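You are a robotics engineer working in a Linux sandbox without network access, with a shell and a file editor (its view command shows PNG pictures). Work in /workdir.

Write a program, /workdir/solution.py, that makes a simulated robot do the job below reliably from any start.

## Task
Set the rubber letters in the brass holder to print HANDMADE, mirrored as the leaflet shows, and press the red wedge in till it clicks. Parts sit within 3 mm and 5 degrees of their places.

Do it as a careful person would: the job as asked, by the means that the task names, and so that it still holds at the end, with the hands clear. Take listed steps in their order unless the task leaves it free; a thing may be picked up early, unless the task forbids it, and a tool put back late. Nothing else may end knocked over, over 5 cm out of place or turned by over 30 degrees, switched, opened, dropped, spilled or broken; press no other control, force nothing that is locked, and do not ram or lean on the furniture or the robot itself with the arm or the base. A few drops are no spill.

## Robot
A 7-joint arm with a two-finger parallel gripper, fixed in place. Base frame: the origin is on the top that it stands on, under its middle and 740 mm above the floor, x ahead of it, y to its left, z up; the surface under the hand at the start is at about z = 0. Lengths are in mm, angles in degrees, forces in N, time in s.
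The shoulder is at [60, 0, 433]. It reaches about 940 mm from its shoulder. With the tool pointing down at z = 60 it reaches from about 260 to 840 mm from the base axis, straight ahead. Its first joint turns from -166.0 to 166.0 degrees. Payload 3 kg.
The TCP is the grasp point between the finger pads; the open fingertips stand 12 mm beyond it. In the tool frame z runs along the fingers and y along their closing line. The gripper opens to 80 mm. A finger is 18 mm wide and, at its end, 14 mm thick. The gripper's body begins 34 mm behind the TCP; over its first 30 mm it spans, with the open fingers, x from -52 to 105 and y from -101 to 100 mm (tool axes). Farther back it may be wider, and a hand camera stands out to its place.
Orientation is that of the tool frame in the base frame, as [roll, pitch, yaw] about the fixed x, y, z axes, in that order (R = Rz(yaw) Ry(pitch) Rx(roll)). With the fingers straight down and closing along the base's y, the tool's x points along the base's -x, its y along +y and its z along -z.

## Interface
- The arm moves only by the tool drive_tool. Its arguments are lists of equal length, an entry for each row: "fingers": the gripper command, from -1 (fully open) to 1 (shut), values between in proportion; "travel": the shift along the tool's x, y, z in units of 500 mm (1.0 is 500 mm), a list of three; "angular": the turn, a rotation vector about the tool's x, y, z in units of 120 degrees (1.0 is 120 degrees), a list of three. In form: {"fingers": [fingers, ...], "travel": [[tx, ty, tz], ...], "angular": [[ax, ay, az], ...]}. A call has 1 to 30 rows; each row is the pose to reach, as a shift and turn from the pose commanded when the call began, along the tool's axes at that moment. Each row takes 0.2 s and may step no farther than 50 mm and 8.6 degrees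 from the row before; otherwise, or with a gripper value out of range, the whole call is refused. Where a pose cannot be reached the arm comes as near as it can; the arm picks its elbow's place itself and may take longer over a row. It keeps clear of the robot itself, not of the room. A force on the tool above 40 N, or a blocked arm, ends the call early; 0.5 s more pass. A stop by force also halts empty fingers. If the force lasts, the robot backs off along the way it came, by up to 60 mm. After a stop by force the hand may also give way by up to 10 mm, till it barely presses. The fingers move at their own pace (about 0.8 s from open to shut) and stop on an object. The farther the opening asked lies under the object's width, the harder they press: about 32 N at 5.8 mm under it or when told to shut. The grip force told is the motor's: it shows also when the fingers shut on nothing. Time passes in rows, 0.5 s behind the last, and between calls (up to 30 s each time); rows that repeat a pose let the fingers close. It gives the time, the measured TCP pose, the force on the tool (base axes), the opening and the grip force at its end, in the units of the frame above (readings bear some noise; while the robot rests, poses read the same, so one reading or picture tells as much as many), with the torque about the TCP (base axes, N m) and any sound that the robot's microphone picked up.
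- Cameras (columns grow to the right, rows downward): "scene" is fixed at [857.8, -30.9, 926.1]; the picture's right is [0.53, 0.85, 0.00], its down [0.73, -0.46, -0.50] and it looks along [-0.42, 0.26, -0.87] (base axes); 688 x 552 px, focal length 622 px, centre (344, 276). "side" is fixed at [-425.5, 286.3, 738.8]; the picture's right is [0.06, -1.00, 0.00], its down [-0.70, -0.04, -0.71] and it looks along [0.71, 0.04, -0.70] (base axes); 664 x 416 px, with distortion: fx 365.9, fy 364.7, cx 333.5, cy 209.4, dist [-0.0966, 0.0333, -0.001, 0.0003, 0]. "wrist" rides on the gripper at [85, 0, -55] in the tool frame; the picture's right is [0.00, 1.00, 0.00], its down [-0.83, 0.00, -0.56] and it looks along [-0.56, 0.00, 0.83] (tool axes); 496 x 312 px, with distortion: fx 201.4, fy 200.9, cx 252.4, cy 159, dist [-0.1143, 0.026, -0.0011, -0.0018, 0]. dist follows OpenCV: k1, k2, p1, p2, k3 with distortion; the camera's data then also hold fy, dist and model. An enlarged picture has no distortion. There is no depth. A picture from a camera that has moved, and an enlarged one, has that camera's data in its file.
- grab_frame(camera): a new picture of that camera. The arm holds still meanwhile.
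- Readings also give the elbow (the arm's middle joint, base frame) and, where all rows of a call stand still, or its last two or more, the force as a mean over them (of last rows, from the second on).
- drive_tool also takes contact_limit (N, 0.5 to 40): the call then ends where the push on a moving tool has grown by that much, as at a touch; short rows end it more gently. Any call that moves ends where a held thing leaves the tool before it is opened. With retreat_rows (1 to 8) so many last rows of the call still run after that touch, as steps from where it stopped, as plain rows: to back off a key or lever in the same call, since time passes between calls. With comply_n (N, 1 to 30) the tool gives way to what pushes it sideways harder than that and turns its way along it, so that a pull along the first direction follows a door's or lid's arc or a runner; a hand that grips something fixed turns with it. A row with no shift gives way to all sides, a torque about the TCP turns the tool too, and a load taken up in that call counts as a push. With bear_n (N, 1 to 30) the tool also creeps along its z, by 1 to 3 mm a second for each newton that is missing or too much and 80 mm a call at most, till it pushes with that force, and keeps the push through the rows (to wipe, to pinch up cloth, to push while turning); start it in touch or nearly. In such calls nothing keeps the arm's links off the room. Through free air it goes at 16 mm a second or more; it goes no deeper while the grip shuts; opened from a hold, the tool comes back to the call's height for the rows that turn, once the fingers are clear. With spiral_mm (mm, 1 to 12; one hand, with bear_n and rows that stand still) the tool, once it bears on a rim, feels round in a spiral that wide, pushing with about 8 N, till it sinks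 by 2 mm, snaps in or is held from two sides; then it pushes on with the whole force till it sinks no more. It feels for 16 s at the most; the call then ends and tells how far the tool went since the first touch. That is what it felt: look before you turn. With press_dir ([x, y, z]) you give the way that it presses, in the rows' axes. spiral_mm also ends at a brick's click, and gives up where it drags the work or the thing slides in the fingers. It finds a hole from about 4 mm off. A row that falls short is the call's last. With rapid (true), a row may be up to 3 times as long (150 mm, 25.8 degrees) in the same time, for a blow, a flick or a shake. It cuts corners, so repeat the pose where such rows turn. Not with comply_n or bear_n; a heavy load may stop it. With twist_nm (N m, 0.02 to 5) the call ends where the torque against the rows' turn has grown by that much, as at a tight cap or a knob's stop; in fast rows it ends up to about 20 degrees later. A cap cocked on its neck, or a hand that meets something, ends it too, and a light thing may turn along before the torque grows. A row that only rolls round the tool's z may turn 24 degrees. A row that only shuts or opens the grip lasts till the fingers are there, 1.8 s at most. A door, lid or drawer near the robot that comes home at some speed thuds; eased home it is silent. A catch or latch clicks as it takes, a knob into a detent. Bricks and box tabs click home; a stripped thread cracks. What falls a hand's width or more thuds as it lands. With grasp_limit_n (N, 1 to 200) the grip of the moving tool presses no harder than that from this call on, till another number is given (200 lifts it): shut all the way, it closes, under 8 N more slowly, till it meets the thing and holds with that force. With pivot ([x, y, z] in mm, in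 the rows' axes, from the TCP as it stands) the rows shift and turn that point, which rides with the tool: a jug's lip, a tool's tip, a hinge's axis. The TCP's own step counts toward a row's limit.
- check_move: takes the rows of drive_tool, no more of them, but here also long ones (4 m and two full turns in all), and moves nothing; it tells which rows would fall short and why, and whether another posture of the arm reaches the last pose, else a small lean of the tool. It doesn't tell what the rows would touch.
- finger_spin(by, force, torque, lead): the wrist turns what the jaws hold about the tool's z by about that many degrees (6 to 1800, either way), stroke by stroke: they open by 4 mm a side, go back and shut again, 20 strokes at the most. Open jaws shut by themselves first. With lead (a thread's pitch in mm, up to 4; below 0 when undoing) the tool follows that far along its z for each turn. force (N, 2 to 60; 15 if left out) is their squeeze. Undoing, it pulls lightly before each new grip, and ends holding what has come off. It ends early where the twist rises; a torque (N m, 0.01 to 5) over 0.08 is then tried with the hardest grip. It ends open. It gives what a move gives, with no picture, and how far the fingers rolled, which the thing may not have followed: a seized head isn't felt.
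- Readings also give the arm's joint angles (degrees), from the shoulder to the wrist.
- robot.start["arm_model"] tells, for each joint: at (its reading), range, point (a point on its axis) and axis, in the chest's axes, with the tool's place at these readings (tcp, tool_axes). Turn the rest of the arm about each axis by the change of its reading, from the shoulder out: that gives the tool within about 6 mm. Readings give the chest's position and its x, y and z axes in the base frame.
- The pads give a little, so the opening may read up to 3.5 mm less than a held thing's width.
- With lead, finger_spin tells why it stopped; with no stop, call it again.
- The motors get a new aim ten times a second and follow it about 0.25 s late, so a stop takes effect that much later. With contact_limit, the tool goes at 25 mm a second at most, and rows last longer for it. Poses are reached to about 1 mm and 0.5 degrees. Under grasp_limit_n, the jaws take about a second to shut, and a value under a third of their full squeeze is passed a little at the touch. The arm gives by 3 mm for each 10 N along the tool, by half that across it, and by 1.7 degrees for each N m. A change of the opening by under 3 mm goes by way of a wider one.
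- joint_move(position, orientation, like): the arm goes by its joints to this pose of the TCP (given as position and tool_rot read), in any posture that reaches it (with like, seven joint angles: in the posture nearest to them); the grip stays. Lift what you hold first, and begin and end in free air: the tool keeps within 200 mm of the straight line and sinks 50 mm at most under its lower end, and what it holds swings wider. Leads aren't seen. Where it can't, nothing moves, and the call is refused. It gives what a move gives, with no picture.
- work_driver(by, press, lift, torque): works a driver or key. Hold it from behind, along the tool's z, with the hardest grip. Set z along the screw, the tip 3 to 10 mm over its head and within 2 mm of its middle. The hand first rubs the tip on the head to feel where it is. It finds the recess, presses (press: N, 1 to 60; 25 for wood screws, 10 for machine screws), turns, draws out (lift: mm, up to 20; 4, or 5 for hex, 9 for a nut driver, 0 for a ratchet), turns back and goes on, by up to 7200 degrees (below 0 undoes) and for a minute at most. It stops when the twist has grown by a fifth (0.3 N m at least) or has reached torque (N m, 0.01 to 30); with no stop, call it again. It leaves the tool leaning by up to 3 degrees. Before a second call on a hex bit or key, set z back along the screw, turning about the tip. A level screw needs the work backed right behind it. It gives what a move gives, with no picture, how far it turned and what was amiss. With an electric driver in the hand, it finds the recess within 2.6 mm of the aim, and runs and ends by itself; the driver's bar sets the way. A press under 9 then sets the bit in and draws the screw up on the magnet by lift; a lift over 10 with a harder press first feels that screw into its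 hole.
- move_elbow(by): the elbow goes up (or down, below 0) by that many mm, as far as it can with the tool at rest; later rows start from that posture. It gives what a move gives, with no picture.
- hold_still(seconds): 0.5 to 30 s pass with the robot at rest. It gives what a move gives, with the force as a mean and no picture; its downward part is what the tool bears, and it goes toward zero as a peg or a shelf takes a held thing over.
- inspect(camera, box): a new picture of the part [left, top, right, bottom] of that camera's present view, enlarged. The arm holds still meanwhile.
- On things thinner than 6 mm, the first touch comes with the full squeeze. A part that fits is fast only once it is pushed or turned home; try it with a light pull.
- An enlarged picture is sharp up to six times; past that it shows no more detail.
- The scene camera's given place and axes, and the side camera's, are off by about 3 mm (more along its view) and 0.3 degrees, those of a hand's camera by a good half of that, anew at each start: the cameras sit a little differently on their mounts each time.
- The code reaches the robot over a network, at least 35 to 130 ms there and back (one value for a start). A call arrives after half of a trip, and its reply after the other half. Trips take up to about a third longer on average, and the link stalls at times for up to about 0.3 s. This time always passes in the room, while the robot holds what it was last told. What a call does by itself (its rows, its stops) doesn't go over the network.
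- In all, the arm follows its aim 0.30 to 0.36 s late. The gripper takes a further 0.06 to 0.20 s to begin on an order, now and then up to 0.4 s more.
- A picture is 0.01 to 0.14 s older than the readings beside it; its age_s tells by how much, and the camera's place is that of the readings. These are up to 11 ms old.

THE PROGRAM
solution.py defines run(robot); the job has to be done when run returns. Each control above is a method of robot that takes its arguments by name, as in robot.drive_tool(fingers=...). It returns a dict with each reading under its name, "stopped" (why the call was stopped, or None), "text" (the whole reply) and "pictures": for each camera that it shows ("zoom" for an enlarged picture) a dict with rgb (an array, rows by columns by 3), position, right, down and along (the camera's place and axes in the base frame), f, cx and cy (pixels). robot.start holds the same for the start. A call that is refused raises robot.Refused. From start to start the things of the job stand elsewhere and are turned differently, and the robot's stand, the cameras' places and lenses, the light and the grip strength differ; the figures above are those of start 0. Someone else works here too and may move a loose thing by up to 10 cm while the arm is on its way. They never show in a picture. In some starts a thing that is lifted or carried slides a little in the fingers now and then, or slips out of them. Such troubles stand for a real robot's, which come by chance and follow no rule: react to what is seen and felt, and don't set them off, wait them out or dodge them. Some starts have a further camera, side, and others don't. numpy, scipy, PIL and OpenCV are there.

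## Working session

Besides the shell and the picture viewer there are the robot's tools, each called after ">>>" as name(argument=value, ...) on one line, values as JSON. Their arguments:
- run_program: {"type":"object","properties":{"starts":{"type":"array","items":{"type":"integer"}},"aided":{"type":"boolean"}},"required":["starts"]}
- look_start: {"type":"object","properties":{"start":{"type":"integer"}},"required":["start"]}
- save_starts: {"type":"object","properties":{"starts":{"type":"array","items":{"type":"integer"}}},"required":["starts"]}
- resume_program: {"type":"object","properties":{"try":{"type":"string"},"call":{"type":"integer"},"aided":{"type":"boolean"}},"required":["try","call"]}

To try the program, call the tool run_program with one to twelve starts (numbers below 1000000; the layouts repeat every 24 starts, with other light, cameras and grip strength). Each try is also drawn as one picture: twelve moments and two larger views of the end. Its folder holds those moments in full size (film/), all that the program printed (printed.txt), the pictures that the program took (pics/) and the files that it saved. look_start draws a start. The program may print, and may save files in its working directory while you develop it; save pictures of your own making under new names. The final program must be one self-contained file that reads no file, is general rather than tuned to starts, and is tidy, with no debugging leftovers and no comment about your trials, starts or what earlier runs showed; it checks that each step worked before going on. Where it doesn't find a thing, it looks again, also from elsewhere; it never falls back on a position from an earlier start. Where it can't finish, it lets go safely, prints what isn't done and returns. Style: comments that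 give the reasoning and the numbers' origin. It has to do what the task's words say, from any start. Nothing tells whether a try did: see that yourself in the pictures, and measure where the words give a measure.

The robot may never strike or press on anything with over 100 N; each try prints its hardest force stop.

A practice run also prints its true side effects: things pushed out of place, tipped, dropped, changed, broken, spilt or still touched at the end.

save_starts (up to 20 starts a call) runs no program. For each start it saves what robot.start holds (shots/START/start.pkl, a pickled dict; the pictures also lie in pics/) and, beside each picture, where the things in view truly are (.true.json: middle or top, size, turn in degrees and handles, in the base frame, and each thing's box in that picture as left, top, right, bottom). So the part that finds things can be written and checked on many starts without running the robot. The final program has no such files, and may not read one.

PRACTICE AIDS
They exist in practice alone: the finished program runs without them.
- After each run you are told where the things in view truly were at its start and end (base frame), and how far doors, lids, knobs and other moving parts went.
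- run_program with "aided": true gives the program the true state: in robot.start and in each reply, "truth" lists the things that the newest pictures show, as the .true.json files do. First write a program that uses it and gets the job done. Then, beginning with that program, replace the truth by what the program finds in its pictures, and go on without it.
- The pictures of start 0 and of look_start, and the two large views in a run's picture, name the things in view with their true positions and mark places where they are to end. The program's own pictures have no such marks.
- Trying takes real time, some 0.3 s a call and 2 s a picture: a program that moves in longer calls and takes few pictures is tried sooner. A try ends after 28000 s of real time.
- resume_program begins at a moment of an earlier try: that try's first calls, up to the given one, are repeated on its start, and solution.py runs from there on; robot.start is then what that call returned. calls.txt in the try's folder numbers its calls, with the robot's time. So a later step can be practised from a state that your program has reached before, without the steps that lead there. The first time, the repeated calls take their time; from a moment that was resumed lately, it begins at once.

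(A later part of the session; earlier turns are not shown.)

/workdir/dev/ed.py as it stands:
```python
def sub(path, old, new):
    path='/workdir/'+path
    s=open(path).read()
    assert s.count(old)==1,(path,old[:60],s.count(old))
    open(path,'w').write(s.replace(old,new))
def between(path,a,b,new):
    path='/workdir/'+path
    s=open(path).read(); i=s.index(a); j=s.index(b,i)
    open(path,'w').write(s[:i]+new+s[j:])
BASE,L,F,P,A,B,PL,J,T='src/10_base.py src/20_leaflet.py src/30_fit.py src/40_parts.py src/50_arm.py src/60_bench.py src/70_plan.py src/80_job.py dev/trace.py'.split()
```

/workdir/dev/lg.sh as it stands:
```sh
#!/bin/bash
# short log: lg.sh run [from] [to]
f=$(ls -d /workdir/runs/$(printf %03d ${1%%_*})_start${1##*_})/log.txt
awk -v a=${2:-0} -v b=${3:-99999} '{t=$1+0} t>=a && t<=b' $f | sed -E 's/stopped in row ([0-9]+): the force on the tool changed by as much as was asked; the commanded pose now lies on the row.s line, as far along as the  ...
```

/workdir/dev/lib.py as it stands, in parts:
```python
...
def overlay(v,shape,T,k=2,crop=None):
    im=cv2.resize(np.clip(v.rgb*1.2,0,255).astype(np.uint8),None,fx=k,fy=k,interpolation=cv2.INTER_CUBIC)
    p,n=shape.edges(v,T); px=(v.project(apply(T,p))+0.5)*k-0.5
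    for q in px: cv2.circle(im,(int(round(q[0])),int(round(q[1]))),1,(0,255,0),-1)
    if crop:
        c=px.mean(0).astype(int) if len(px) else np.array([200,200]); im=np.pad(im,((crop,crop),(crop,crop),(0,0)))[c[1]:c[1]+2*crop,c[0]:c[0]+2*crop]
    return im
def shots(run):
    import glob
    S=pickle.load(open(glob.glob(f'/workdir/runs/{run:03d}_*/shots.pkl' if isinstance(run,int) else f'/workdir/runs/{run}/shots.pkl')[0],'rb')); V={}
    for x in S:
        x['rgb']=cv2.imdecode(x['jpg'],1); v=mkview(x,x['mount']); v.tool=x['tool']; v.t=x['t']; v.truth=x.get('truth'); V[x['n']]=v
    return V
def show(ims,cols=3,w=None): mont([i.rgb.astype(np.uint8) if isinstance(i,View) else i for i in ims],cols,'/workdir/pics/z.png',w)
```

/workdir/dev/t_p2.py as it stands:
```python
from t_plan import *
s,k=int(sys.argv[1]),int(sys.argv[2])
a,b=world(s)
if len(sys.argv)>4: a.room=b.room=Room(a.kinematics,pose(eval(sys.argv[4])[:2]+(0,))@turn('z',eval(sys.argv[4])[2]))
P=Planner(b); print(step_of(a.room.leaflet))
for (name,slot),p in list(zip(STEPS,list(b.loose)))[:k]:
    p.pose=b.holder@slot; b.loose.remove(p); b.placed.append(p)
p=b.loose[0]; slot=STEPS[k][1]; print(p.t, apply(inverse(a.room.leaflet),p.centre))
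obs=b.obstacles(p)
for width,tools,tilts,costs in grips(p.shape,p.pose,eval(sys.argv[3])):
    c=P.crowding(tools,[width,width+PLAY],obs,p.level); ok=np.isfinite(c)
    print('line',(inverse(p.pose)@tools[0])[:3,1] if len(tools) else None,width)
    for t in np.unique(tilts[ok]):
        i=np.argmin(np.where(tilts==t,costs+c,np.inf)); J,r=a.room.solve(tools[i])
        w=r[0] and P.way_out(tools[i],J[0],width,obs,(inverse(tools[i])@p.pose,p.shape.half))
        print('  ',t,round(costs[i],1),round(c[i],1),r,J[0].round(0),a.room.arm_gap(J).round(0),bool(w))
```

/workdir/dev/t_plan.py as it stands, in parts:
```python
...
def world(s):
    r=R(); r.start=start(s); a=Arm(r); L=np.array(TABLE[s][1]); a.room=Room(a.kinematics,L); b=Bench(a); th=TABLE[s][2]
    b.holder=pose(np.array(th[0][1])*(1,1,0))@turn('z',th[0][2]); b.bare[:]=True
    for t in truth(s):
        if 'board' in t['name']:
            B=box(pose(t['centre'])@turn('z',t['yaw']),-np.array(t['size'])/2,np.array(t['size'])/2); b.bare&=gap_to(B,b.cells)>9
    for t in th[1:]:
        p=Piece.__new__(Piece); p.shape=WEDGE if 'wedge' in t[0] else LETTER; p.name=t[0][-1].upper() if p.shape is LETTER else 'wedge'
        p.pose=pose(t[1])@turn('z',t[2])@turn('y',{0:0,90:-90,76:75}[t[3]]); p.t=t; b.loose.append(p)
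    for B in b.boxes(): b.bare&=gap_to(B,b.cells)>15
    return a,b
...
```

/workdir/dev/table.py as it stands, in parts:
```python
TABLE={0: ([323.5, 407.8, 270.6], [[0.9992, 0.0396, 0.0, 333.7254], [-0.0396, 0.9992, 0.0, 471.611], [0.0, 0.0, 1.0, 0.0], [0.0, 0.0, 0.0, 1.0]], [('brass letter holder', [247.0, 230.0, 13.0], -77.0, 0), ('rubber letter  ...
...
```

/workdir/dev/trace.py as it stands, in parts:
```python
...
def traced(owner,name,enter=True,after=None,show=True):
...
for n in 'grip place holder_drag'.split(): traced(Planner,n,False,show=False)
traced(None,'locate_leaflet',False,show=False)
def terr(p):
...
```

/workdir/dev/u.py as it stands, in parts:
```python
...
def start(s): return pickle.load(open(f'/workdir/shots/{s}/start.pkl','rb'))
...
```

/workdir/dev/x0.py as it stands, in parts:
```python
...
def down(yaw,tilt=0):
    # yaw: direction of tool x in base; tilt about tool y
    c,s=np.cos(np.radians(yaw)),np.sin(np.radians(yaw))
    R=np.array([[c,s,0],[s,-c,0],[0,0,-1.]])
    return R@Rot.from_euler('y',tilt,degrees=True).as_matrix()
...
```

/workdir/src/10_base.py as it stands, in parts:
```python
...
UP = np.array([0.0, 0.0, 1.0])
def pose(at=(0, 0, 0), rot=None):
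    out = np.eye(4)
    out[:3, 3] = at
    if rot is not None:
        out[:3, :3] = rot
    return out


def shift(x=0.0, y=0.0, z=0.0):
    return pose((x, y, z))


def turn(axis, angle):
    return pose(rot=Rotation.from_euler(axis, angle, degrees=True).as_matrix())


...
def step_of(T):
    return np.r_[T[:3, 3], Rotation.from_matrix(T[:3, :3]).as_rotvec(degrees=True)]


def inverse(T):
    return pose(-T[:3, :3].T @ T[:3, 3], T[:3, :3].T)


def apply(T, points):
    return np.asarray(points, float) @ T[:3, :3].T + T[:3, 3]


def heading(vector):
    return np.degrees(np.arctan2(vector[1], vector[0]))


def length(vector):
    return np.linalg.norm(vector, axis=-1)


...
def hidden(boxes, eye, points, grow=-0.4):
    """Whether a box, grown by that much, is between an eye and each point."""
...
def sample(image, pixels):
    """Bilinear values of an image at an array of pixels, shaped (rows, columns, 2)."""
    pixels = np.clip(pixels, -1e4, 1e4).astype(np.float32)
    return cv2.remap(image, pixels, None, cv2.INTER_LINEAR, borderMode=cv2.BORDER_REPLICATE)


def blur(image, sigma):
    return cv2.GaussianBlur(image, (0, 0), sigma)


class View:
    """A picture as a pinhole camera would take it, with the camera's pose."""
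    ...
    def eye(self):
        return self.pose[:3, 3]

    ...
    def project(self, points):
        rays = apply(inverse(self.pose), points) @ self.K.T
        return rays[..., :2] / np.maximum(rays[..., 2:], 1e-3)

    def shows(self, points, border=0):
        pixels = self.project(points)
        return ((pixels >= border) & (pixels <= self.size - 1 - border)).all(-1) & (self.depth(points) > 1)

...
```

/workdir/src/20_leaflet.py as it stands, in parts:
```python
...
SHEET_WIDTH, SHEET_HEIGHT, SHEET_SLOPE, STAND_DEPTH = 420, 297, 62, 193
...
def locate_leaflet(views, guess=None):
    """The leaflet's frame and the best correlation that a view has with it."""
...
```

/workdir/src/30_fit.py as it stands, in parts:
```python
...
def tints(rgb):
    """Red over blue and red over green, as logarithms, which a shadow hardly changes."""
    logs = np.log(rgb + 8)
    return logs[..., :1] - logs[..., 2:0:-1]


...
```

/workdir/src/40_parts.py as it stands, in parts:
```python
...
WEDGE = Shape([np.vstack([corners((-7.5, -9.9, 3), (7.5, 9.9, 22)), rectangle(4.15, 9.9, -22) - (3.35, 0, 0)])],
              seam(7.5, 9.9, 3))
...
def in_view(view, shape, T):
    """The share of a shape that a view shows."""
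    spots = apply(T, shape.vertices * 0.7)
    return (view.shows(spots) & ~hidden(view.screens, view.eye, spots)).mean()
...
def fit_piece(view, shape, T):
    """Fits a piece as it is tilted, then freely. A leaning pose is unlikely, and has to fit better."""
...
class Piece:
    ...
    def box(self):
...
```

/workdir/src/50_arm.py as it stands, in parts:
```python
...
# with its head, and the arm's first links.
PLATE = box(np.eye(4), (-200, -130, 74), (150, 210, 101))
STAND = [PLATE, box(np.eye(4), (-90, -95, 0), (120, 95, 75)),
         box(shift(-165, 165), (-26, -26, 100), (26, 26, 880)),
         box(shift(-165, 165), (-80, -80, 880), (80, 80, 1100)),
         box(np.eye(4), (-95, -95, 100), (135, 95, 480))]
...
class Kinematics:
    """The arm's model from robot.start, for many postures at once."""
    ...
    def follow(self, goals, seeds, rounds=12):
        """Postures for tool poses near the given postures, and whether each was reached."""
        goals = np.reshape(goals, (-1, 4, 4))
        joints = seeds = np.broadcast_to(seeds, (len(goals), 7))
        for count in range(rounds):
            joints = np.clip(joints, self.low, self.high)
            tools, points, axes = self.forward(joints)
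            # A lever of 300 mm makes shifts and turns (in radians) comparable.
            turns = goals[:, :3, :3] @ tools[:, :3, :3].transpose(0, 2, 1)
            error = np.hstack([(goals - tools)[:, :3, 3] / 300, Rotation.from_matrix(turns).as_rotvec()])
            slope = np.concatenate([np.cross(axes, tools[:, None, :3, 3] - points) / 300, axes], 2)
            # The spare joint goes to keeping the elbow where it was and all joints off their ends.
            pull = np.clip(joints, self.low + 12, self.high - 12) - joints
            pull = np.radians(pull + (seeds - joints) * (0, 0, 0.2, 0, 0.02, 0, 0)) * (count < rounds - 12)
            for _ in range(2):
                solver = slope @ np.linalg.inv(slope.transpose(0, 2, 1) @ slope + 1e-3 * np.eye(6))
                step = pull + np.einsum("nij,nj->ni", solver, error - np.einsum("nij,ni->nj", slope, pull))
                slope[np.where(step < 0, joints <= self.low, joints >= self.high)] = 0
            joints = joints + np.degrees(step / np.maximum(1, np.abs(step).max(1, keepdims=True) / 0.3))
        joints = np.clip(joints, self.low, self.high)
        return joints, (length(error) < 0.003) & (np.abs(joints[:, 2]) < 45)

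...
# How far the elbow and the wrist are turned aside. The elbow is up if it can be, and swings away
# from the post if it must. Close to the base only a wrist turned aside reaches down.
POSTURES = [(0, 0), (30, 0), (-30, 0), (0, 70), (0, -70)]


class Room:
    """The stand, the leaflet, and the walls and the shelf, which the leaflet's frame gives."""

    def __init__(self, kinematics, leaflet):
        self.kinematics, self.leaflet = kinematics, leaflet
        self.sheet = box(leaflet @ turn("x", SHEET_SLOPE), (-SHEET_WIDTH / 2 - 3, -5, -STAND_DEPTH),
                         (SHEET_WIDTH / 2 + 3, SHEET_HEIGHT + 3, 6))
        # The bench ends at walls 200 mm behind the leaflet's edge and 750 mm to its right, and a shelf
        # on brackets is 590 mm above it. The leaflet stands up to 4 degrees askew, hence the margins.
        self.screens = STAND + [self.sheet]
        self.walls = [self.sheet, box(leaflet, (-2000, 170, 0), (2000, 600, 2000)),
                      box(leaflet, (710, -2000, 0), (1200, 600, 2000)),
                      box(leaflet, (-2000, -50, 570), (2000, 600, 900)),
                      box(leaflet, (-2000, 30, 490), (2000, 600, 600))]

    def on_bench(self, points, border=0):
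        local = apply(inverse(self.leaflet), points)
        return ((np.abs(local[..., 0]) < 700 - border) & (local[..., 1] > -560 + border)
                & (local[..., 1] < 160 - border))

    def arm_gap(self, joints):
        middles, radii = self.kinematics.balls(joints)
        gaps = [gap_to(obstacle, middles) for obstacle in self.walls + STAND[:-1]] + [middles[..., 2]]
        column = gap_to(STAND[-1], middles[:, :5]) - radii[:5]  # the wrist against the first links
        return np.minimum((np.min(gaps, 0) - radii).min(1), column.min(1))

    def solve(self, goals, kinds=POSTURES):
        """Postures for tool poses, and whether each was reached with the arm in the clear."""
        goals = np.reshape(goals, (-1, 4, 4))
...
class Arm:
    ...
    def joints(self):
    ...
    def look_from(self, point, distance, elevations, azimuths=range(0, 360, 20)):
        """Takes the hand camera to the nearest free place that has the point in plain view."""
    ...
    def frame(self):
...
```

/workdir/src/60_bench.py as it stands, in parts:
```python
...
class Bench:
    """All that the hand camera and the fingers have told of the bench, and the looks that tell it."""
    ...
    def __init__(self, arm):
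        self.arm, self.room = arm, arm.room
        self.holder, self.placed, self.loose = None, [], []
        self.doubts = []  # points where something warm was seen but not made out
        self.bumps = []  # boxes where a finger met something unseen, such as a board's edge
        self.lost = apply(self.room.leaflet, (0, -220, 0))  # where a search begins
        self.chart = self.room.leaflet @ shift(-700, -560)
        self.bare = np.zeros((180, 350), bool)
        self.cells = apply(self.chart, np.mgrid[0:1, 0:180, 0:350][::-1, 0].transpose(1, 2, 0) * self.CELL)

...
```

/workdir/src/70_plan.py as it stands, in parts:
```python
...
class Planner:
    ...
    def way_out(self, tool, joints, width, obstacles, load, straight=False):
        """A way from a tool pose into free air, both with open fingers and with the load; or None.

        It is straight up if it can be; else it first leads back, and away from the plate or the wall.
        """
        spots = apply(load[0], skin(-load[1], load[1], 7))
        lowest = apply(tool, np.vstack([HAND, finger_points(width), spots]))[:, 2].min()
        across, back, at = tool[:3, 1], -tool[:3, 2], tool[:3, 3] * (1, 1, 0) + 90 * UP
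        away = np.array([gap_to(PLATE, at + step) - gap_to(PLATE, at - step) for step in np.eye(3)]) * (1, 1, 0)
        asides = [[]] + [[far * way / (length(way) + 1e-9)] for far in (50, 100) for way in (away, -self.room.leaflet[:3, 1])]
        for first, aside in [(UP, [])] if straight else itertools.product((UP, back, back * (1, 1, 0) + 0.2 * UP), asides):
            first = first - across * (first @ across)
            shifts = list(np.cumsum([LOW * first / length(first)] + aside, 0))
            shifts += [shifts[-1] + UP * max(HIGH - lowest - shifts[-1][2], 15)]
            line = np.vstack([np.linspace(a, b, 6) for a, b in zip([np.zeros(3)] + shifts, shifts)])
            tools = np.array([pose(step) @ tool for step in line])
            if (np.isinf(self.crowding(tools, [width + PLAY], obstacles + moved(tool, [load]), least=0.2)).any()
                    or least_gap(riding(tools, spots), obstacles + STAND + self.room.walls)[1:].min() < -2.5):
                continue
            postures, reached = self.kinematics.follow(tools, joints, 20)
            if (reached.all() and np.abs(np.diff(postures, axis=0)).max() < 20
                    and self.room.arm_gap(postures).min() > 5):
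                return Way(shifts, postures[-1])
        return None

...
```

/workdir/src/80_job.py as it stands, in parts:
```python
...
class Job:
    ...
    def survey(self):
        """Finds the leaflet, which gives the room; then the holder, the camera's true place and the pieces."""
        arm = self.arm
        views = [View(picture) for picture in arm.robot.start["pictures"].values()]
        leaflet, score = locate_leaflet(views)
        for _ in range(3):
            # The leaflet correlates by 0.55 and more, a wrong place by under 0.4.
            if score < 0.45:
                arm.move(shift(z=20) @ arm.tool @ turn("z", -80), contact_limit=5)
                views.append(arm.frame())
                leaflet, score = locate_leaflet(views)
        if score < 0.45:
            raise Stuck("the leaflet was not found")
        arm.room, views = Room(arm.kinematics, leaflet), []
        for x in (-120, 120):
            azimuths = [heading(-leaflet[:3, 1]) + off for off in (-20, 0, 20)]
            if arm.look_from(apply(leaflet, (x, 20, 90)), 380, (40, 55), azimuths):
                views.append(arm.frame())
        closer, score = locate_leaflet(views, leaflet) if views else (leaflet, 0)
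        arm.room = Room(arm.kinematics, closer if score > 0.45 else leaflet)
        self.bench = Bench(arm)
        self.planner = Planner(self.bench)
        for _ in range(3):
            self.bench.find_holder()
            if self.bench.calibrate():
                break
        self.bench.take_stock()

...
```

```bash
cd /workdir/dev && export OMP_NUM_THREADS=1 && cat >> ../src/20_leaflet.py <<'E'


def square_to_wall(views, leaflet, screens):
    """The leaflet's frame turned square to the wall behind it, at whose foot the bench's blue ends."""
    line = np.outer(np.arange(-660, 661, 10), (1, 0, 0))
    tried = list(itertools.product(np.arange(-9, 9.1, 0.5), range(182, 219, 3)))
    sides = [np.array([apply(leaflet @ turn("z", yaw), line + (0, away + y, 0)) for yaw, away in tried])
             for y in (-10, 10)]
    scores = np.zeros(len(tried))
    for view in views:
        plain = np.all([view.shows(side, 3) & ~hidden(screens, view.eye, side, 15) for side in sides], 0)
        bench, wall = (sample(blur(tints(view.rgb)[..., 0], 0.7), view.project(side)) for side in sides)
        # The step is about 0.1; the cap keeps pieces that stand on the line from counting for more.
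        scores += (plain * np.clip(wall - bench, -0.15, 0.15)).sum(1)
    return leaflet @ turn("z", tried[scores.argmax()][0])
E
python - <<'E'
from ed import *
between(A,'class Room:','    def arm_gap','''class Room:
    """The stand, the leaflet, the walls and the shelf. The frame is the leaflet's, square to the walls."""

    def __init__(self, kinematics, leaflet, frame):
        self.kinematics, self.frame = kinematics, frame
        self.sheet = box(leaflet @ turn("x", SHEET_SLOPE), (-SHEET_WIDTH / 2 - 3, -5, -STAND_DEPTH),
                         (SHEET_WIDTH / 2 + 3, SHEET_HEIGHT + 3, 6))
        # The bench ends at walls 200 mm behind the leaflet's edge and 750 mm to its right. A shelf on
        # brackets, 590 mm up, comes as far forward as that edge. All are given 20 to 40 mm to spare.
        self.screens = STAND + [self.sheet]
        self.walls = [self.sheet, box(frame, (-2000, 180, 0), (2000, 600, 2000)),
                      box(frame, (710, -2000, 0), (1200, 600, 2000)),
                      box(frame, (-2000, -28, 570), (2000, 600, 900)),
                      box(frame, (-2000, 40, 490), (2000, 600, 600))]

    def on_bench(self, points, border=0):
        local = apply(inverse(self.frame), points)
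        return ((np.abs(local[..., 0]) < 700 - border) & (local[..., 1] > -560 + border)
                & (local[..., 1] < 170 - border))

''')
sub(A,'''# from the post if it must. Close to the base only a wrist turned aside reaches down.
POSTURES = [(0, 0), (30, 0), (-30, 0), (0, 70), (0, -70)]''','''# from the post if it must. Close to the base only a wrist turned aside reaches down, and next to the
# wall only an elbow swung far out passes under the shelf.
POSTURES = [(0, 0), (30, 0), (-30, 0), (0, 70), (0, -70), (70, -110), (-70, 110)]''')
sub(A,"(np.abs(joints[:, 2]) < 45)","(np.abs(joints[:, 2]) < 58)")
sub(B,"apply(self.room.leaflet, (0, -220, 0))","apply(self.room.frame, (0, -220, 0))")
sub(B,"self.room.leaflet @ shift(-700, -560)","self.room.frame @ shift(-700, -560)")
sub(PL,'''        asides = [[]] + [[far * way / (length(way) + 1e-9)] for far in (50, 100) for way in (away, -self.room.leaflet[:3, 1])]
        for first, aside in [(UP, [])] if straight else itertools.product((UP, back, back * (1, 1, 0) + 0.2 * UP), asides):''',
'''        asides = [[far * way] for far in (50, 100) for way in (away / (length(away) + 1e-9), -self.room.frame[:3, 1])]
        ways = itertools.product((UP, back, back * (1, 1, 0) + 0.2 * UP), [[]] + asides)
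        for first, aside in [(UP, [])] if straight else ways:''')
between(J,'        arm.room, views = Room(arm.kinematics, leaflet), []','        self.bench = Bench(arm)','''        # The leaflet may stand 7 degrees askew, so till the wall is measured it is kept 30 mm farther off.
        arm.room, near = Room(arm.kinematics, leaflet, leaflet @ shift(y=-30)), []
        for x in (-120, 120):
            azimuths = [heading(-leaflet[:3, 1]) + off for off in (-20, 0, 20)]
            if arm.look_from(apply(leaflet, (x, 20, 90)), 380, (40, 55), azimuths):
                near.append(arm.frame())
        closer, score = locate_leaflet(near, leaflet) if near else (leaflet, 0)
        leaflet = closer if score > 0.45 else leaflet
        arm.room = Room(arm.kinematics, leaflet, square_to_wall(views + near, leaflet, arm.room.screens))
''')
sub('dev/t_plan.py',"a.room=Room(a.kinematics,L)","a.room=Room(a.kinematics,L,pose(L[:3,3])@turn('z',45*round(heading(L[:3,0])/45)))")
sub('dev/t_p2.py',"""Room(a.kinematics,pose(eval(sys.argv[4])[:2]+(0,))@turn('z',eval(sys.argv[4])[2]))""","""Room(a.kinematics,pose(eval(sys.argv[4])[:2]+(0,))@turn('z',eval(sys.argv[4])[2]),pose(eval(sys.argv[4])[:2]+(0,))@turn('z',eval(sys.argv[4])[3]))""")
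sub('dev/t_p2.py',"step_of(a.room.leaflet)","step_of(a.room.frame)")
sub('dev/t_p2.py',"inverse(a.room.leaflet)","inverse(a.room.frame)")
sub(T,"traced(None,'locate_leaflet',False,show=False)","traced(None,'locate_leaflet',False,show=False); traced(None,'square_to_wall',False,show=False)")
E
python - <<'E'
from lib import *
from table import TABLE
for run in sorted(glob.glob('/workdir/runs/01[37]_start*')):
    s=int(run.split('start')[1]); st=start(s); L=np.array(TABLE[s][1]); V=shots(run.split('/')[-1]); t0=time.time()
    R=Room(Kinematics(st),L,L)
    print(s,'%.1f %.1f'%(heading(square_to_wall([View(p) for p in st['pictures'].values()]+[V[1],V[2]],L,R.screens)[:3,0]),heading(square_to_wall([V[1],V[2]],L,R.screens)[:3,0])),'%.1fs'%(time.time()-t0))
E
python t_p2.py 3 7 SQUARE "(362.2,425.6,2.6,0)"; python t_p2.py 3 7 SQUARE "(360,421,3.5,2)"
```

```text
19 -0.1 -0.1 1.9s
0 -0.3 -0.3 1.5s
13 0.1 0.1 1.5s
14 -0.3 0.2 1.6s
2 -45.0 -45.0 1.8s
3 0.4 0.4 2.0s
5 -90.3 -89.8 1.8s
6 -0.1 -0.1 1.8s
7 44.9 44.9 1.7s
[362.2 425.6   0.    0.    0.    0. ]
('rubber letter h', [108.0, 487.0, 18.0], -150.0, 0) [-254.2   61.4   18. ]
line [1. 0. 0.] 20.0
line [0. 1. 0.] 20.0
   45 29.3 10.0 [ True] [  35.   69.   51.  131. -131.   83.  -33.] [76.] False
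   50 24.9 7.1 [ True] [  37.   70.   50.  131. -133.   87.  -31.] [73.] True
line [-1. -0.  0.] 20.0
line [-0. -1.  0.] 20.0
   -40 25.6 9.0 [False] [141.  71. -34. 107. 147. -13. -50.] [-50.] False
   -30 20.9 8.8 [False] [127.  61. -22. 111. 125. -14. -40.] [-13.] False
   -20 27.5 20.4 [False] [150.  68. -43. 125.  95.  20.   4.] [-45.] False
[360. 421.   0.   0.   0.   2.]
('rubber letter h', [108.0, 487.0, 18.0], -150.0, 0) [-249.54   74.75   18.  ]
line [1. 0. 0.] 20.0
line [0. 1. 0.] 20.0
   45 29.3 19.4 [ True] [  35.   69.   51.  131. -131.   83.  -33.] [72.] False
   50 26.6 8.4 [ True] [  38.   70.   50.  131. -133.   88.  -31.] [65.] True
line [-1. -0.  0.] 20.0
line [-0. -1.  0.] 20.0
   -40 25.6 9.6 [False] [141.  71. -34. 107. 147. -13. -50.] [-50.] False
   -30 23.1 10.7 [False] [127.  61. -22. 111. 126. -14. -40.] [-14.] False
```

```bash
cd /workdir/dev && export OMP_NUM_THREADS=1 && SKIP=zzz W=150 ./lg.sh 17_5 | grep -n -E "see -> |grip ->|take|STOP" | awk -F: '$1>400' | head -20; python -c "
from lib import *
V=shots('017_start5'); show([V[n] for n in (187,188,190,191,194,196)],3)"
```

```text
407: 764.4 see -> False #141 <wedge? [158.7 228.8 22.1] up[0.0, 0.0, 1.0] n1 > truth wedge err [-0.3 -0.2 0.1]
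409: 764.4 take_stock ()
415: 778.1 see -> True #144 <wedge [158.3 228.9 22.1] up[0.0, 0.0, 1.0] n2 > truth wedge err [-0.7 -0.1 0.1]
416: 778.1 grip -> Grip(w15 [ 0. 2. 15. 110.4 -110.4 29.6] J[ 57. 17. 6. 160. 12. 32. 5.]) 
417: 778.1 take (<wedge [158.3 228.9 22.1] up[0.0, 0.0, 1.0] n2 >, Grip(w15 [ 0. 2. 15. 110.4 -110.4 29.6] J[ 57. 17. 6. 160. 12. 32. 5.]))
419: 790.1 see -> False #146 <wedge [158.3 228.9 22.1] up[0.0, 0.0, 1.0] n2 > truth wedge err [-0.7 -0.1 0.1]
421: 794.0 take_stock ()
428: 805.4 see -> False #149 <wedge? [159. 228.6 22.1] up[0.0, 0.0, 1.0] n1 > truth wedge err [0 -0.4 0.1]
430: 805.4 take_stock ()
436: 817.9 see -> True #152 <wedge [158.8 228.7 22.1] up[0.0, 0.0, 1.0] n2 > truth wedge err [-0.2 -0.3 0.1]
437: 817.9 grip -> Grip(w15 [ 0 2. 15. 110.4 -110.4 29.6] J[ 57. 17. 6. 160. 12. 32. 5.]) 
438: 817.9 take (<wedge [158.8 228.7 22.1] up[0.0, 0.0, 1.0] n2 >, Grip(w15 [ 0 2. 15. 110.4 -110.4 29.6] J[ 57. 17. 6. 160. 12. 32. 5.]))
440: 830.5 see -> False #154 <wedge [158.8 228.7 22.1] up[0.0, 0.0, 1.0] n2 > truth wedge err [-0.2 -0.3 0.1]
442: 834.5 take_stock ()
449: 845.0 see -> False #157 <wedge? [158.6 228.7 22.1] up[0.0, 0.0, 1.0] n1 > truth wedge err [-0.4 -0.3 0.1]
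451: 845.0 take_stock ()
457: 858.6 see -> True #160 <wedge [158.8 228.8 22.1] up[0.0, 0.0, 1.0] n2 > truth wedge err [-0.2 -0.2 0.1]
458: 858.6 grip -> Grip(w15 [ 0 2. 15. 110.4 -110.4 29.6] J[ 57. 17. 6. 160. 12. 32. 5.]) 
459: 858.6 take (<wedge [158.8 228.8 22.1] up[0.0, 0.0, 1.0] n2 >, Grip(w15 [ 0 2. 15. 110.4 -110.4 29.6] J[ 57. 17. 6. 160. 12. 32. 5.]))
461: 871.1 see -> True #162 <wedge? [165.5 233. 22. ] up[-0.2, -0.1, 1.0] n1 > truth wedge err [ 6.5 4. 0 ]
```

View /workdir/pics/z.png

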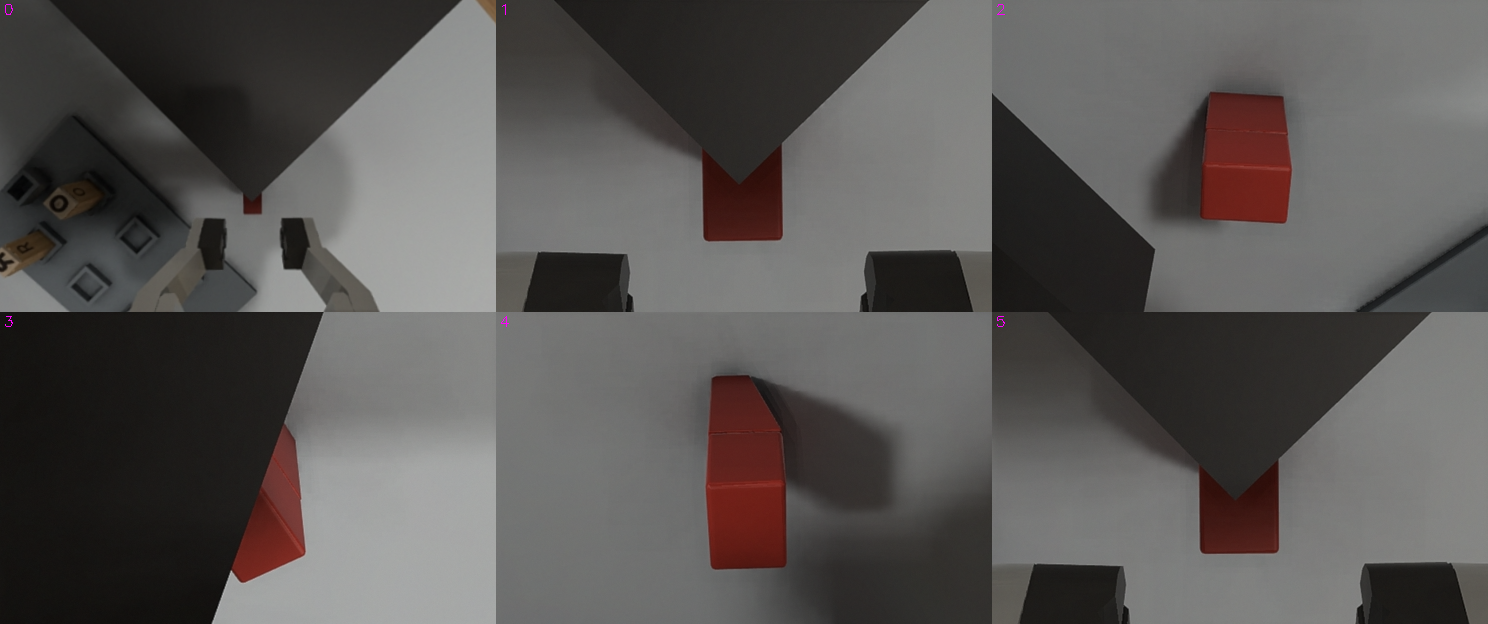

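```bash
cd /workdir/dev && export OMP_NUM_THREADS=1 && sed -n '/^class Shape/,/^def tints/p;/^def fit(/,$p' ../src/30_fit.py; python - <<'E'
from lib import *
V=shots('017_start5'); ims=[]
Tw=[t for t in V[194].truth if 'wedge' in t['name']][0]; T=pose(Tw['centre'])@turn('z',Tw['yaw'])
for n in (187,188,190,191,194,196):
    v=V[n]; im=overlay(v,WEDGE,T,1)
    for z in (74,101):
        P=np.vstack([np.linspace((150,100,z),(150,210,z),60),np.linspace((40,210,z),(150,210,z),60)])
        for q in v.project(P): cv2.circle(im,tuple(int(t) for t in q),1,(0,255,255) if z>80 else (255,0,255),-1)
    print(n,v.eye,in_view(v,WEDGE,T),fit_piece(v,WEDGE,T)[1]); ims.append(im)
show(ims,3)
E
```

```text
class Shape:
    """Convex parts, and outlines drawn on them, as points along their edges.

    An outline is a closed polygon with the normal of the face that bears it.
    """

    def __init__(self, parts, outlines=(), pitch=1.5):
        self.vertices = np.vstack(parts)
        self.half = np.abs(self.vertices).max(0)
        self.planes, lines = [], []
        for part in parts:
            planes = np.unique(ConvexHull(part).equations.round(5), axis=0)
            self.planes.append(planes)
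            on_plane = np.abs(part @ planes[:, :3].T + planes[:, 3]) < 1e-2
            for a, b in itertools.combinations(range(len(part)), 2):
                normals = planes[on_plane[a] & on_plane[b], :3]
                if len(normals) == 2:
                    lines.append((part[a], part[b], *normals))
        for polygon, normal in outlines:
            lines += [(a, b, normal, normal) for a, b in zip(polygon, np.roll(polygon, -1, 0))]
        rows = []
        for a, b, first, second in lines:
            count = int(round(length(b - a) / pitch))
            rows += [(a + (b - a) * (k + 0.5) / count, (b - a) / length(b - a), first, second)
                     for k in range(count)]
        self.points, self.along, *self.normals = np.array(rows, float).transpose(1, 0, 2)

    def hides(self, eye, points):
        """Whether the shape is between an eye and each point, all in its own frame."""
        hidden = np.zeros(len(points), bool)
        for planes in self.planes:
            start = points @ planes[:, :3].T + planes[:, 3] + 0.15  # a point on a face is not hidden by it
            rate = (eye - points) @ planes[:, :3].T
            cross = -start / np.where(np.abs(rate) < 1e-9, 1e-9, rate)
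            enter = np.where(rate < 0, cross, 0).max(1).clip(0)
            hidden |= enter < np.where(rate >= 0, cross, 1).min(1).clip(None, 1)
        return hidden

    def edges(self, view, T, bold=False):
        """The edge points that a view shows, with their normals in the picture.

        Soft creases between two faces that are both in view are left out: they hardly show.
        The bold edges are the outer contour and the outlines.
        """
        eye = apply(inverse(T), view.eye)
        first, second = (((eye - self.points) * normal).sum(1) > 0 for normal in self.normals)
        bend = (self.normals[0] * self.normals[1]).sum(1)
        keep = (first | second) & ~(first & second & (bend > 0.5) & (bend < 0.999))
        keep &= ~self.hides(eye, self.points) & view.shows(apply(T, self.points), 3)
        if bold:
            behind = self.points + (self.points - eye)
            keep &= (bend > 0.999) | ((first ^ second) & ~self.hides(eye, behind))
        keep[keep] = ~hidden(view.screens, view.eye, apply(T, self.points[keep]))
        points = self.points[keep]
        along = view.project(apply(T, points + 0.2 * self.along[keep])) - view.project(apply(T, points))
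        return points, along[:, ::-1] * (1, -1) / (length(along)[:, None] + 1e-9)


def tints(rgb):
def fit(views, shape, T, spread, axes=np.eye(3), reaches=(3, 2, 1.2, 0.8, 0.6), mount=None):
    """Moves a shape till its edges lie on those in the views; gives its pose and the share that do.

    The spread says how far it may be from T: three shifts and three turns along the given axes.
    Each round looks for edges within one of the reaches; the wide ones use only the bold edges and
    tint, so as not to catch on a parallel edge nearby. With a mount, the hand camera's place is
    solved for too and given as a third result.
    """
    frame = pose(T[:3, 3], axes)
    # The hand camera is said to be off by about 1.7 mm and 0.17 degrees.
    spread = np.array([*spread, *([2, 2, 2, 0.2, 0.2, 0.2] if mount is not None else [])], float)
    state = np.r_[np.zeros(6), step_of(mount) if mount is not None else []]

    def placed(state):
        if mount is not None:
            for view in views:
                view.pose = view.told @ nudge(state[6:])
        return frame @ nudge(state) @ inverse(frame) @ T

    def across(state):
        """Where each edge point lies along its normal, in mm."""
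        now = placed(state)
        return np.concatenate([(view.project(apply(now, points)) * normals).sum(1) / scale
                               for view, points, normals, scale in seen])

    share = 0.0
    for reach in reaches:
        now, seen, offsets, contrast = placed(state), [], [], []
        for view in views:
            points, normals = shape.edges(view, now, bold=reach > 1.5)
            if len(points):
                scale = view.scale(apply(now, points.mean(0)))
                found = find_edges(view, view.project(apply(now, points)), normals, max(reach * scale, 2),
                                   by_tint=reach > 1.5)
                seen.append((view, points, normals, scale))
                offsets.append(found[0] / scale)
                contrast.append(found[1])
        if sum(map(len, offsets)) < 20:
            share = 0.0
            break
        offsets, contrast, here = np.concatenate(offsets), np.concatenate(contrast), across(state)
        slopes = np.array([across(state + 0.01 * unit) - here for unit in np.eye(len(state))]).T / 0.01
        # Sensor noise gives contrasts up to about 0.015. An edge point counts as good to 0.4 mm,
        # more than its own noise, as neighbours err alike.
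        trust, step = np.clip((contrast - 0.012) / 0.04, 0, 1), np.zeros(len(state))
        for _ in range(5):
            weights = trust / (1 + ((offsets - slopes @ step) / (0.35 * reach)) ** 2) ** 2 / 0.4 ** 2
            step = np.linalg.solve(slopes.T * weights @ slopes + np.diag(spread ** -2),
                                   slopes.T @ (weights * offsets) - state / spread ** 2)
        state = state + step
        share = np.mean(np.exp(-((offsets - slopes @ step) / 0.3) ** 2) * (contrast > 0.02))
    return (placed(state), share) + ((nudge(state[6:]),) if mount is not None else ())


def warmth(view):
    """How much warmer than the bench each pixel is: the fingers 0.15, rubber 0.3, wood 0.5, brass 0.9.

    The grey bench is the coldest thing that fills much of a picture, so it gives the camera's cast.
    """
    tint = tints(blur(view.rgb, 0.8))[..., 0]
    return tint - np.percentile(tint[view.rgb.any(-1)], 20)


def match(view, shape, poses, radius, normal=UP):
    """Slides a shape's picture over a view, for poses about one point, in a plane through each.

    Gives scores (up to 1) and poses, the best first. Half of a score is for edges that run as the
    shape's do, half for a warm inside with a cold rim.
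    """
    centre, size = poses[0][:3, 3], length(shape.half)
    scale = 6.4 / np.sqrt(size)  # coarse enough that an edge 5 degrees askew still counts
    half, slide = int(1.25 * size * scale) + 5, int(radius * scale)
    part = view.around(centre, scale, half + slide)
    seen = cv2.erode(part.rgb.any(-1).astype(np.uint8), np.ones((5, 5), np.uint8)) > 0
    if not seen.any():
        return []
    pixels = np.dstack(np.meshgrid(*map(np.arange, part.size)))
    known = hidden(view.screens, part.eye, part.on_plane(pixels, np.zeros(3)), 0.5)
    colours = blur(np.dstack([0.4 * np.log(part.rgb.mean(-1) + 12), tints(part.rgb)]), 0.9)
    down, right = np.gradient(colours, axis=(0, 1))
    # Doubled angles make the two signs of a slope alike. Slopes of 0.03 a pixel are clear edges.
    runs = np.dstack([(right ** 2 - down ** 2).sum(-1), 2 * (right * down).sum(-1)])
    runs /= length(runs)[..., None] + 0.03 ** 2
    field = np.dstack([runs * seen[..., None], np.clip((warmth(part) - 0.18) / 0.08, -1, 1) * seen * ~known])
    far = np.hypot(*np.ogrid[-slide:slide + 1, -slide:slide + 1]) > slide
    bare, found = copy.copy(part), []
    bare.screens = []
    for T in poses:
        points, normals = shape.edges(bare, T)
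        column, row = (bare.project(apply(T, points)) - slide).round().astype(int).clip(0, 2 * half).T
        template = np.zeros((2 * half + 1, 2 * half + 1, 3), np.float32)
        template[row, column, :2] = np.c_[normals[:, 0] ** 2 - normals[:, 1] ** 2, 2 * normals.prod(1)]
        template /= 2 * max(len(set(zip(row, column))), 1)
        inside = np.zeros(template.shape[:2], np.uint8)
        hull = cv2.convexHull((bare.project(apply(T, shape.vertices)) - slide).round().astype(np.int32))
        cv2.fillConvexPoly(inside, hull, 1)
        rim = cv2.dilate(inside, np.ones((9, 9), np.uint8)) - inside
        template[..., 2] = inside / (4.0 * inside.sum() + 1) - rim / (4.0 * rim.sum() + 1)
        scores = cv2.matchTemplate(field.astype(np.float32), template, cv2.TM_CCORR) - far
        _, score, _, offset = cv2.minMaxLoc(scores)
        at = part.on_plane(part.project(T[:3, 3]) + offset - slide, T[:3, 3], normal)
        found.append((score, pose(at, T[:3, :3])))
    return sorted(found, key=lambda entry: -entry[0])
187 [126.22 195.45 199.25] 0.9166666666666666 0.21573459493138233
188 [126.42 195.95 199.46] 1.0 0.2714037710858674
190 [ 91.89 284.31 203.19] 1.0 0.9210061689999294
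191 [ 60.68 199.11 182.84] 1.0 0.4414412077970779
194 [230.12 300.26 182.63] 1.0 0.9545856323262767
196 [125.92 195.45 199.96] 0.9166666666666666 0.2811781091636168
```

View /workdir/pics/z.png

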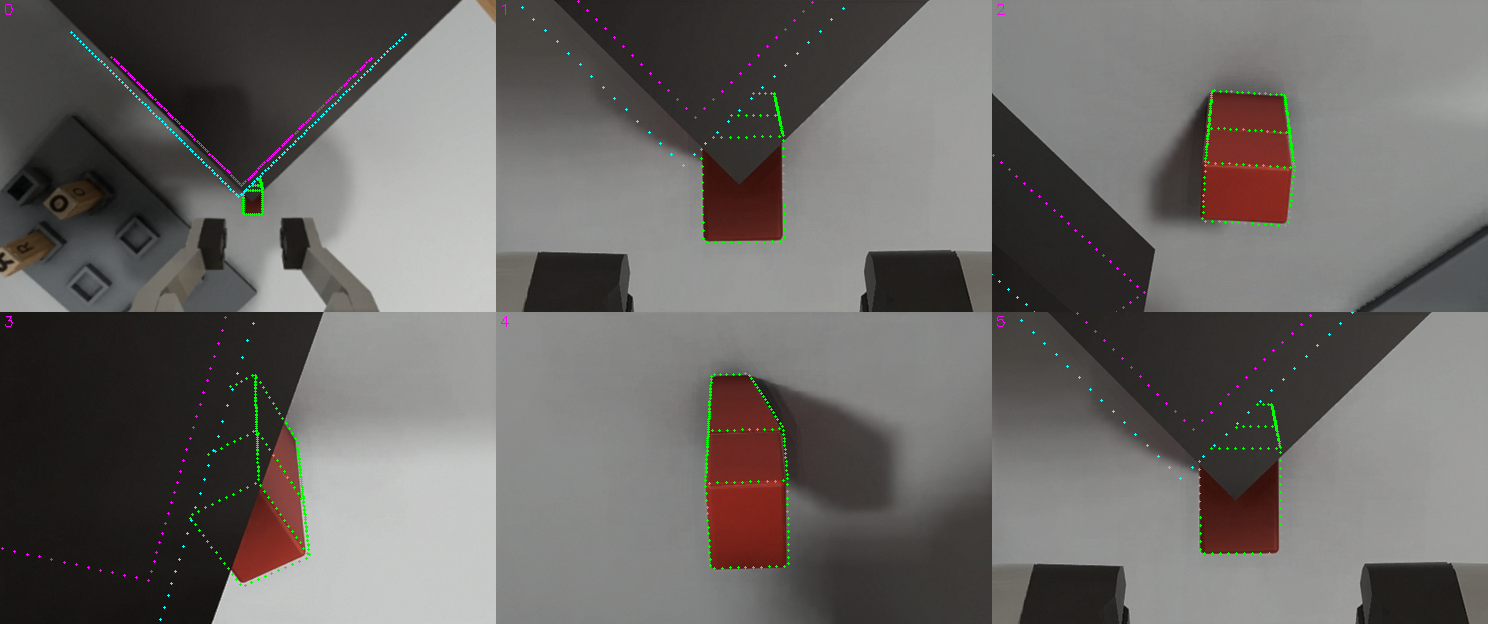

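```bash
cd /workdir/dev && export OMP_NUM_THREADS=1 && cat > t_plate.py <<'E'
from lib import *
for run in sorted(glob.glob('/workdir/runs/01[37]_start*')):
    V=shots(run.split('/')[-1]); out=run[-11:]
    for name,axis,c0,sgn,span in (('xmax',0,150,1,(-100,190)),('ymax',1,210,1,(-120,140)),('ymin',1,-130,-1,(-120,140))):
        cs=c0+np.arange(-20,20.1,0.5); zs=np.array([94,97,100,103,106]); S=np.zeros((len(zs),len(cs))); N=0
        for n,v in V.items():
            if n<17 or sgn*(v.eye[axis]-c0)>0: continue   # eye over the plate: the top edge is the contour
            g=np.log(v.rgb.mean(-1)+12); t=np.arange(*span,4.)
            def pts(c,z):
                P=np.zeros((len(t),3)); P[:,axis]=c; P[:,1-axis]=t; P[:,2]=z; return P
            ok=v.shows(pts(c0-15,100),4)&v.shows(pts(c0+15,100),4)&~hidden(v.screens[:7],v.eye,pts(c0,103),3)
            if ok.sum()<4: continue
            N+=1
            for i,z in enumerate(zs):
                prof=sample(g,v.project(np.array([pts(c,z)[ok] for c in cs])))
                S[i]+=np.clip(sgn*np.gradient(prof,axis=0),0,1).sum(1)
        i,j=np.unravel_index(S.argmax(),S.shape)
        out+=' | %s n%d best %.1f z%d  at100 %.1f'%(name,N,cs[j],zs[i],cs[S[2].argmax()]) if N else ''
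    print(out)
E
python t_plate.py
```

```text
013_start19
/017_start0 | xmax n1 best 146.0 z106  at100 146.5 | ymax n1 best 215.0 z106  at100 217.5 | ymin n4 best -113.5 z106  at100 -150.0
017_start13 | xmax n13 best 146.0 z103  at100 148.5 | ymax n26 best 216.0 z100  at100 216.0 | ymin n25 best -130.5 z100  at100 -130.5
017_start14 | ymax n2 best 221.0 z94  at100 214.0
/017_start2 | xmax n1 best 142.5 z106  at100 147.0 | ymax n4 best 217.0 z100  at100 217.0 | ymin n4 best -136.0 z94  at100 -131.5
/017_start3 | xmax n1 best 156.0 z94  at100 149.0 | ymax n7 best 216.5 z100  at100 216.5 | ymin n7 best -128.0 z103  at100 -132.5
/017_start5 | xmax n15 best 145.5 z106  at100 147.0 | ymax n20 best 215.0 z106  at100 216.0
/017_start6 | ymax n1 best 219.5 z94  at100 218.5 | ymin n6 best -142.5 z94  at100 -132.5
/017_start7
```

```bash
cd /workdir/dev && export OMP_NUM_THREADS=1 && python - <<'E'
from ed import *
sub(A,"(-200, -130, 74), (150, 210, 101)","(-218, -133, 74), (149, 218, 101)")
E
SKIP=zzz W=175 ./lg.sh 17_13 | awk '/753|A\?|<A/ && $1>150' | head -60
```

```text
 854.0 study (<A [398.2 193.9 18. ] up[0.0, 0.0, 1.0] n1 0.57 0.53 0.55>)
 854.0 take (<A [398.2 193.9 18. ] up[0.0, 0.0, 1.0] n1 0.57 0.53 0.55>, Grip(w20 [ 2. 0. 13. 0. 180. 0.] J[ 30. 24. 0 154. 0 3. -55.]))
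 879.8 see -> True #166 <A [397.6 193.5 18.2] up[0.0, 0.0, 1.0] n2 0.59 0.53 0.59> truth ter a err [1.6 0.5 0.2]
 883.5 see -> True #167 <A [397.6 193.5 18.1] up[0.0, 0.0, 1.0] n3 0.58 0.51 0.58> truth ter a err [1.6 0.5 0.1]
 896.0 bring (<A [397.6 193.5 18.1] up[0.0, 0.0, 1.0] n3 0.58 0.51 0.58>, Grip(w20 [ 0.5 0 13.5 0. 179.9 0. ] J[ 30. 24. 0 154. 0 3. -55.]), [-38.5 0. 27. 0. 0. 0. ])
 902.2 see_hold (<A [397.6 193.5 18.1] up[0.0, 0.0, 1.0] n3 0.58 0.51 0.58>, Grip(w20 [ 0.5 0 13.5 0. 179.9 0. ] J[ 30. 24. 0 154. 0 3. -55.]))
 902.2 insert (<A [397.6 193.5 18.1] up[0.0, 0.0, 1.0] n3 0.58 0.51 0.58>, Grip(w20 [ 0.6 0.7 14.2 0. 179.2 0. ] J[ 30. 24. 0 154. 0 3. -55.]), [-38.5 0. 27. 0. 0. 0. ], (([0 
1109.0 confirm (<A? [556.5 325.2 26.8] up[0.0, 0.0, 1.0] n0 0.58 0.51 0.58>)
1109.0 seated -> <A [556.7 325.1 27.1] up[0.0, 0.0, 1.0] n1 0.58 0.49 0.58> 
1552.2 study (<None? [753.7 396.3 10.1] up[1.0, 0.0, 0.0] n3 0.17 0.09 0.17>)
1556.0 see -> True #270 <None? [753.7 396.2 10.1] up[1.0, 0.0, 0.0] n4 0.18 0.09 0.18> truth ter a err [ 0.7 -1.8 0.1]
```

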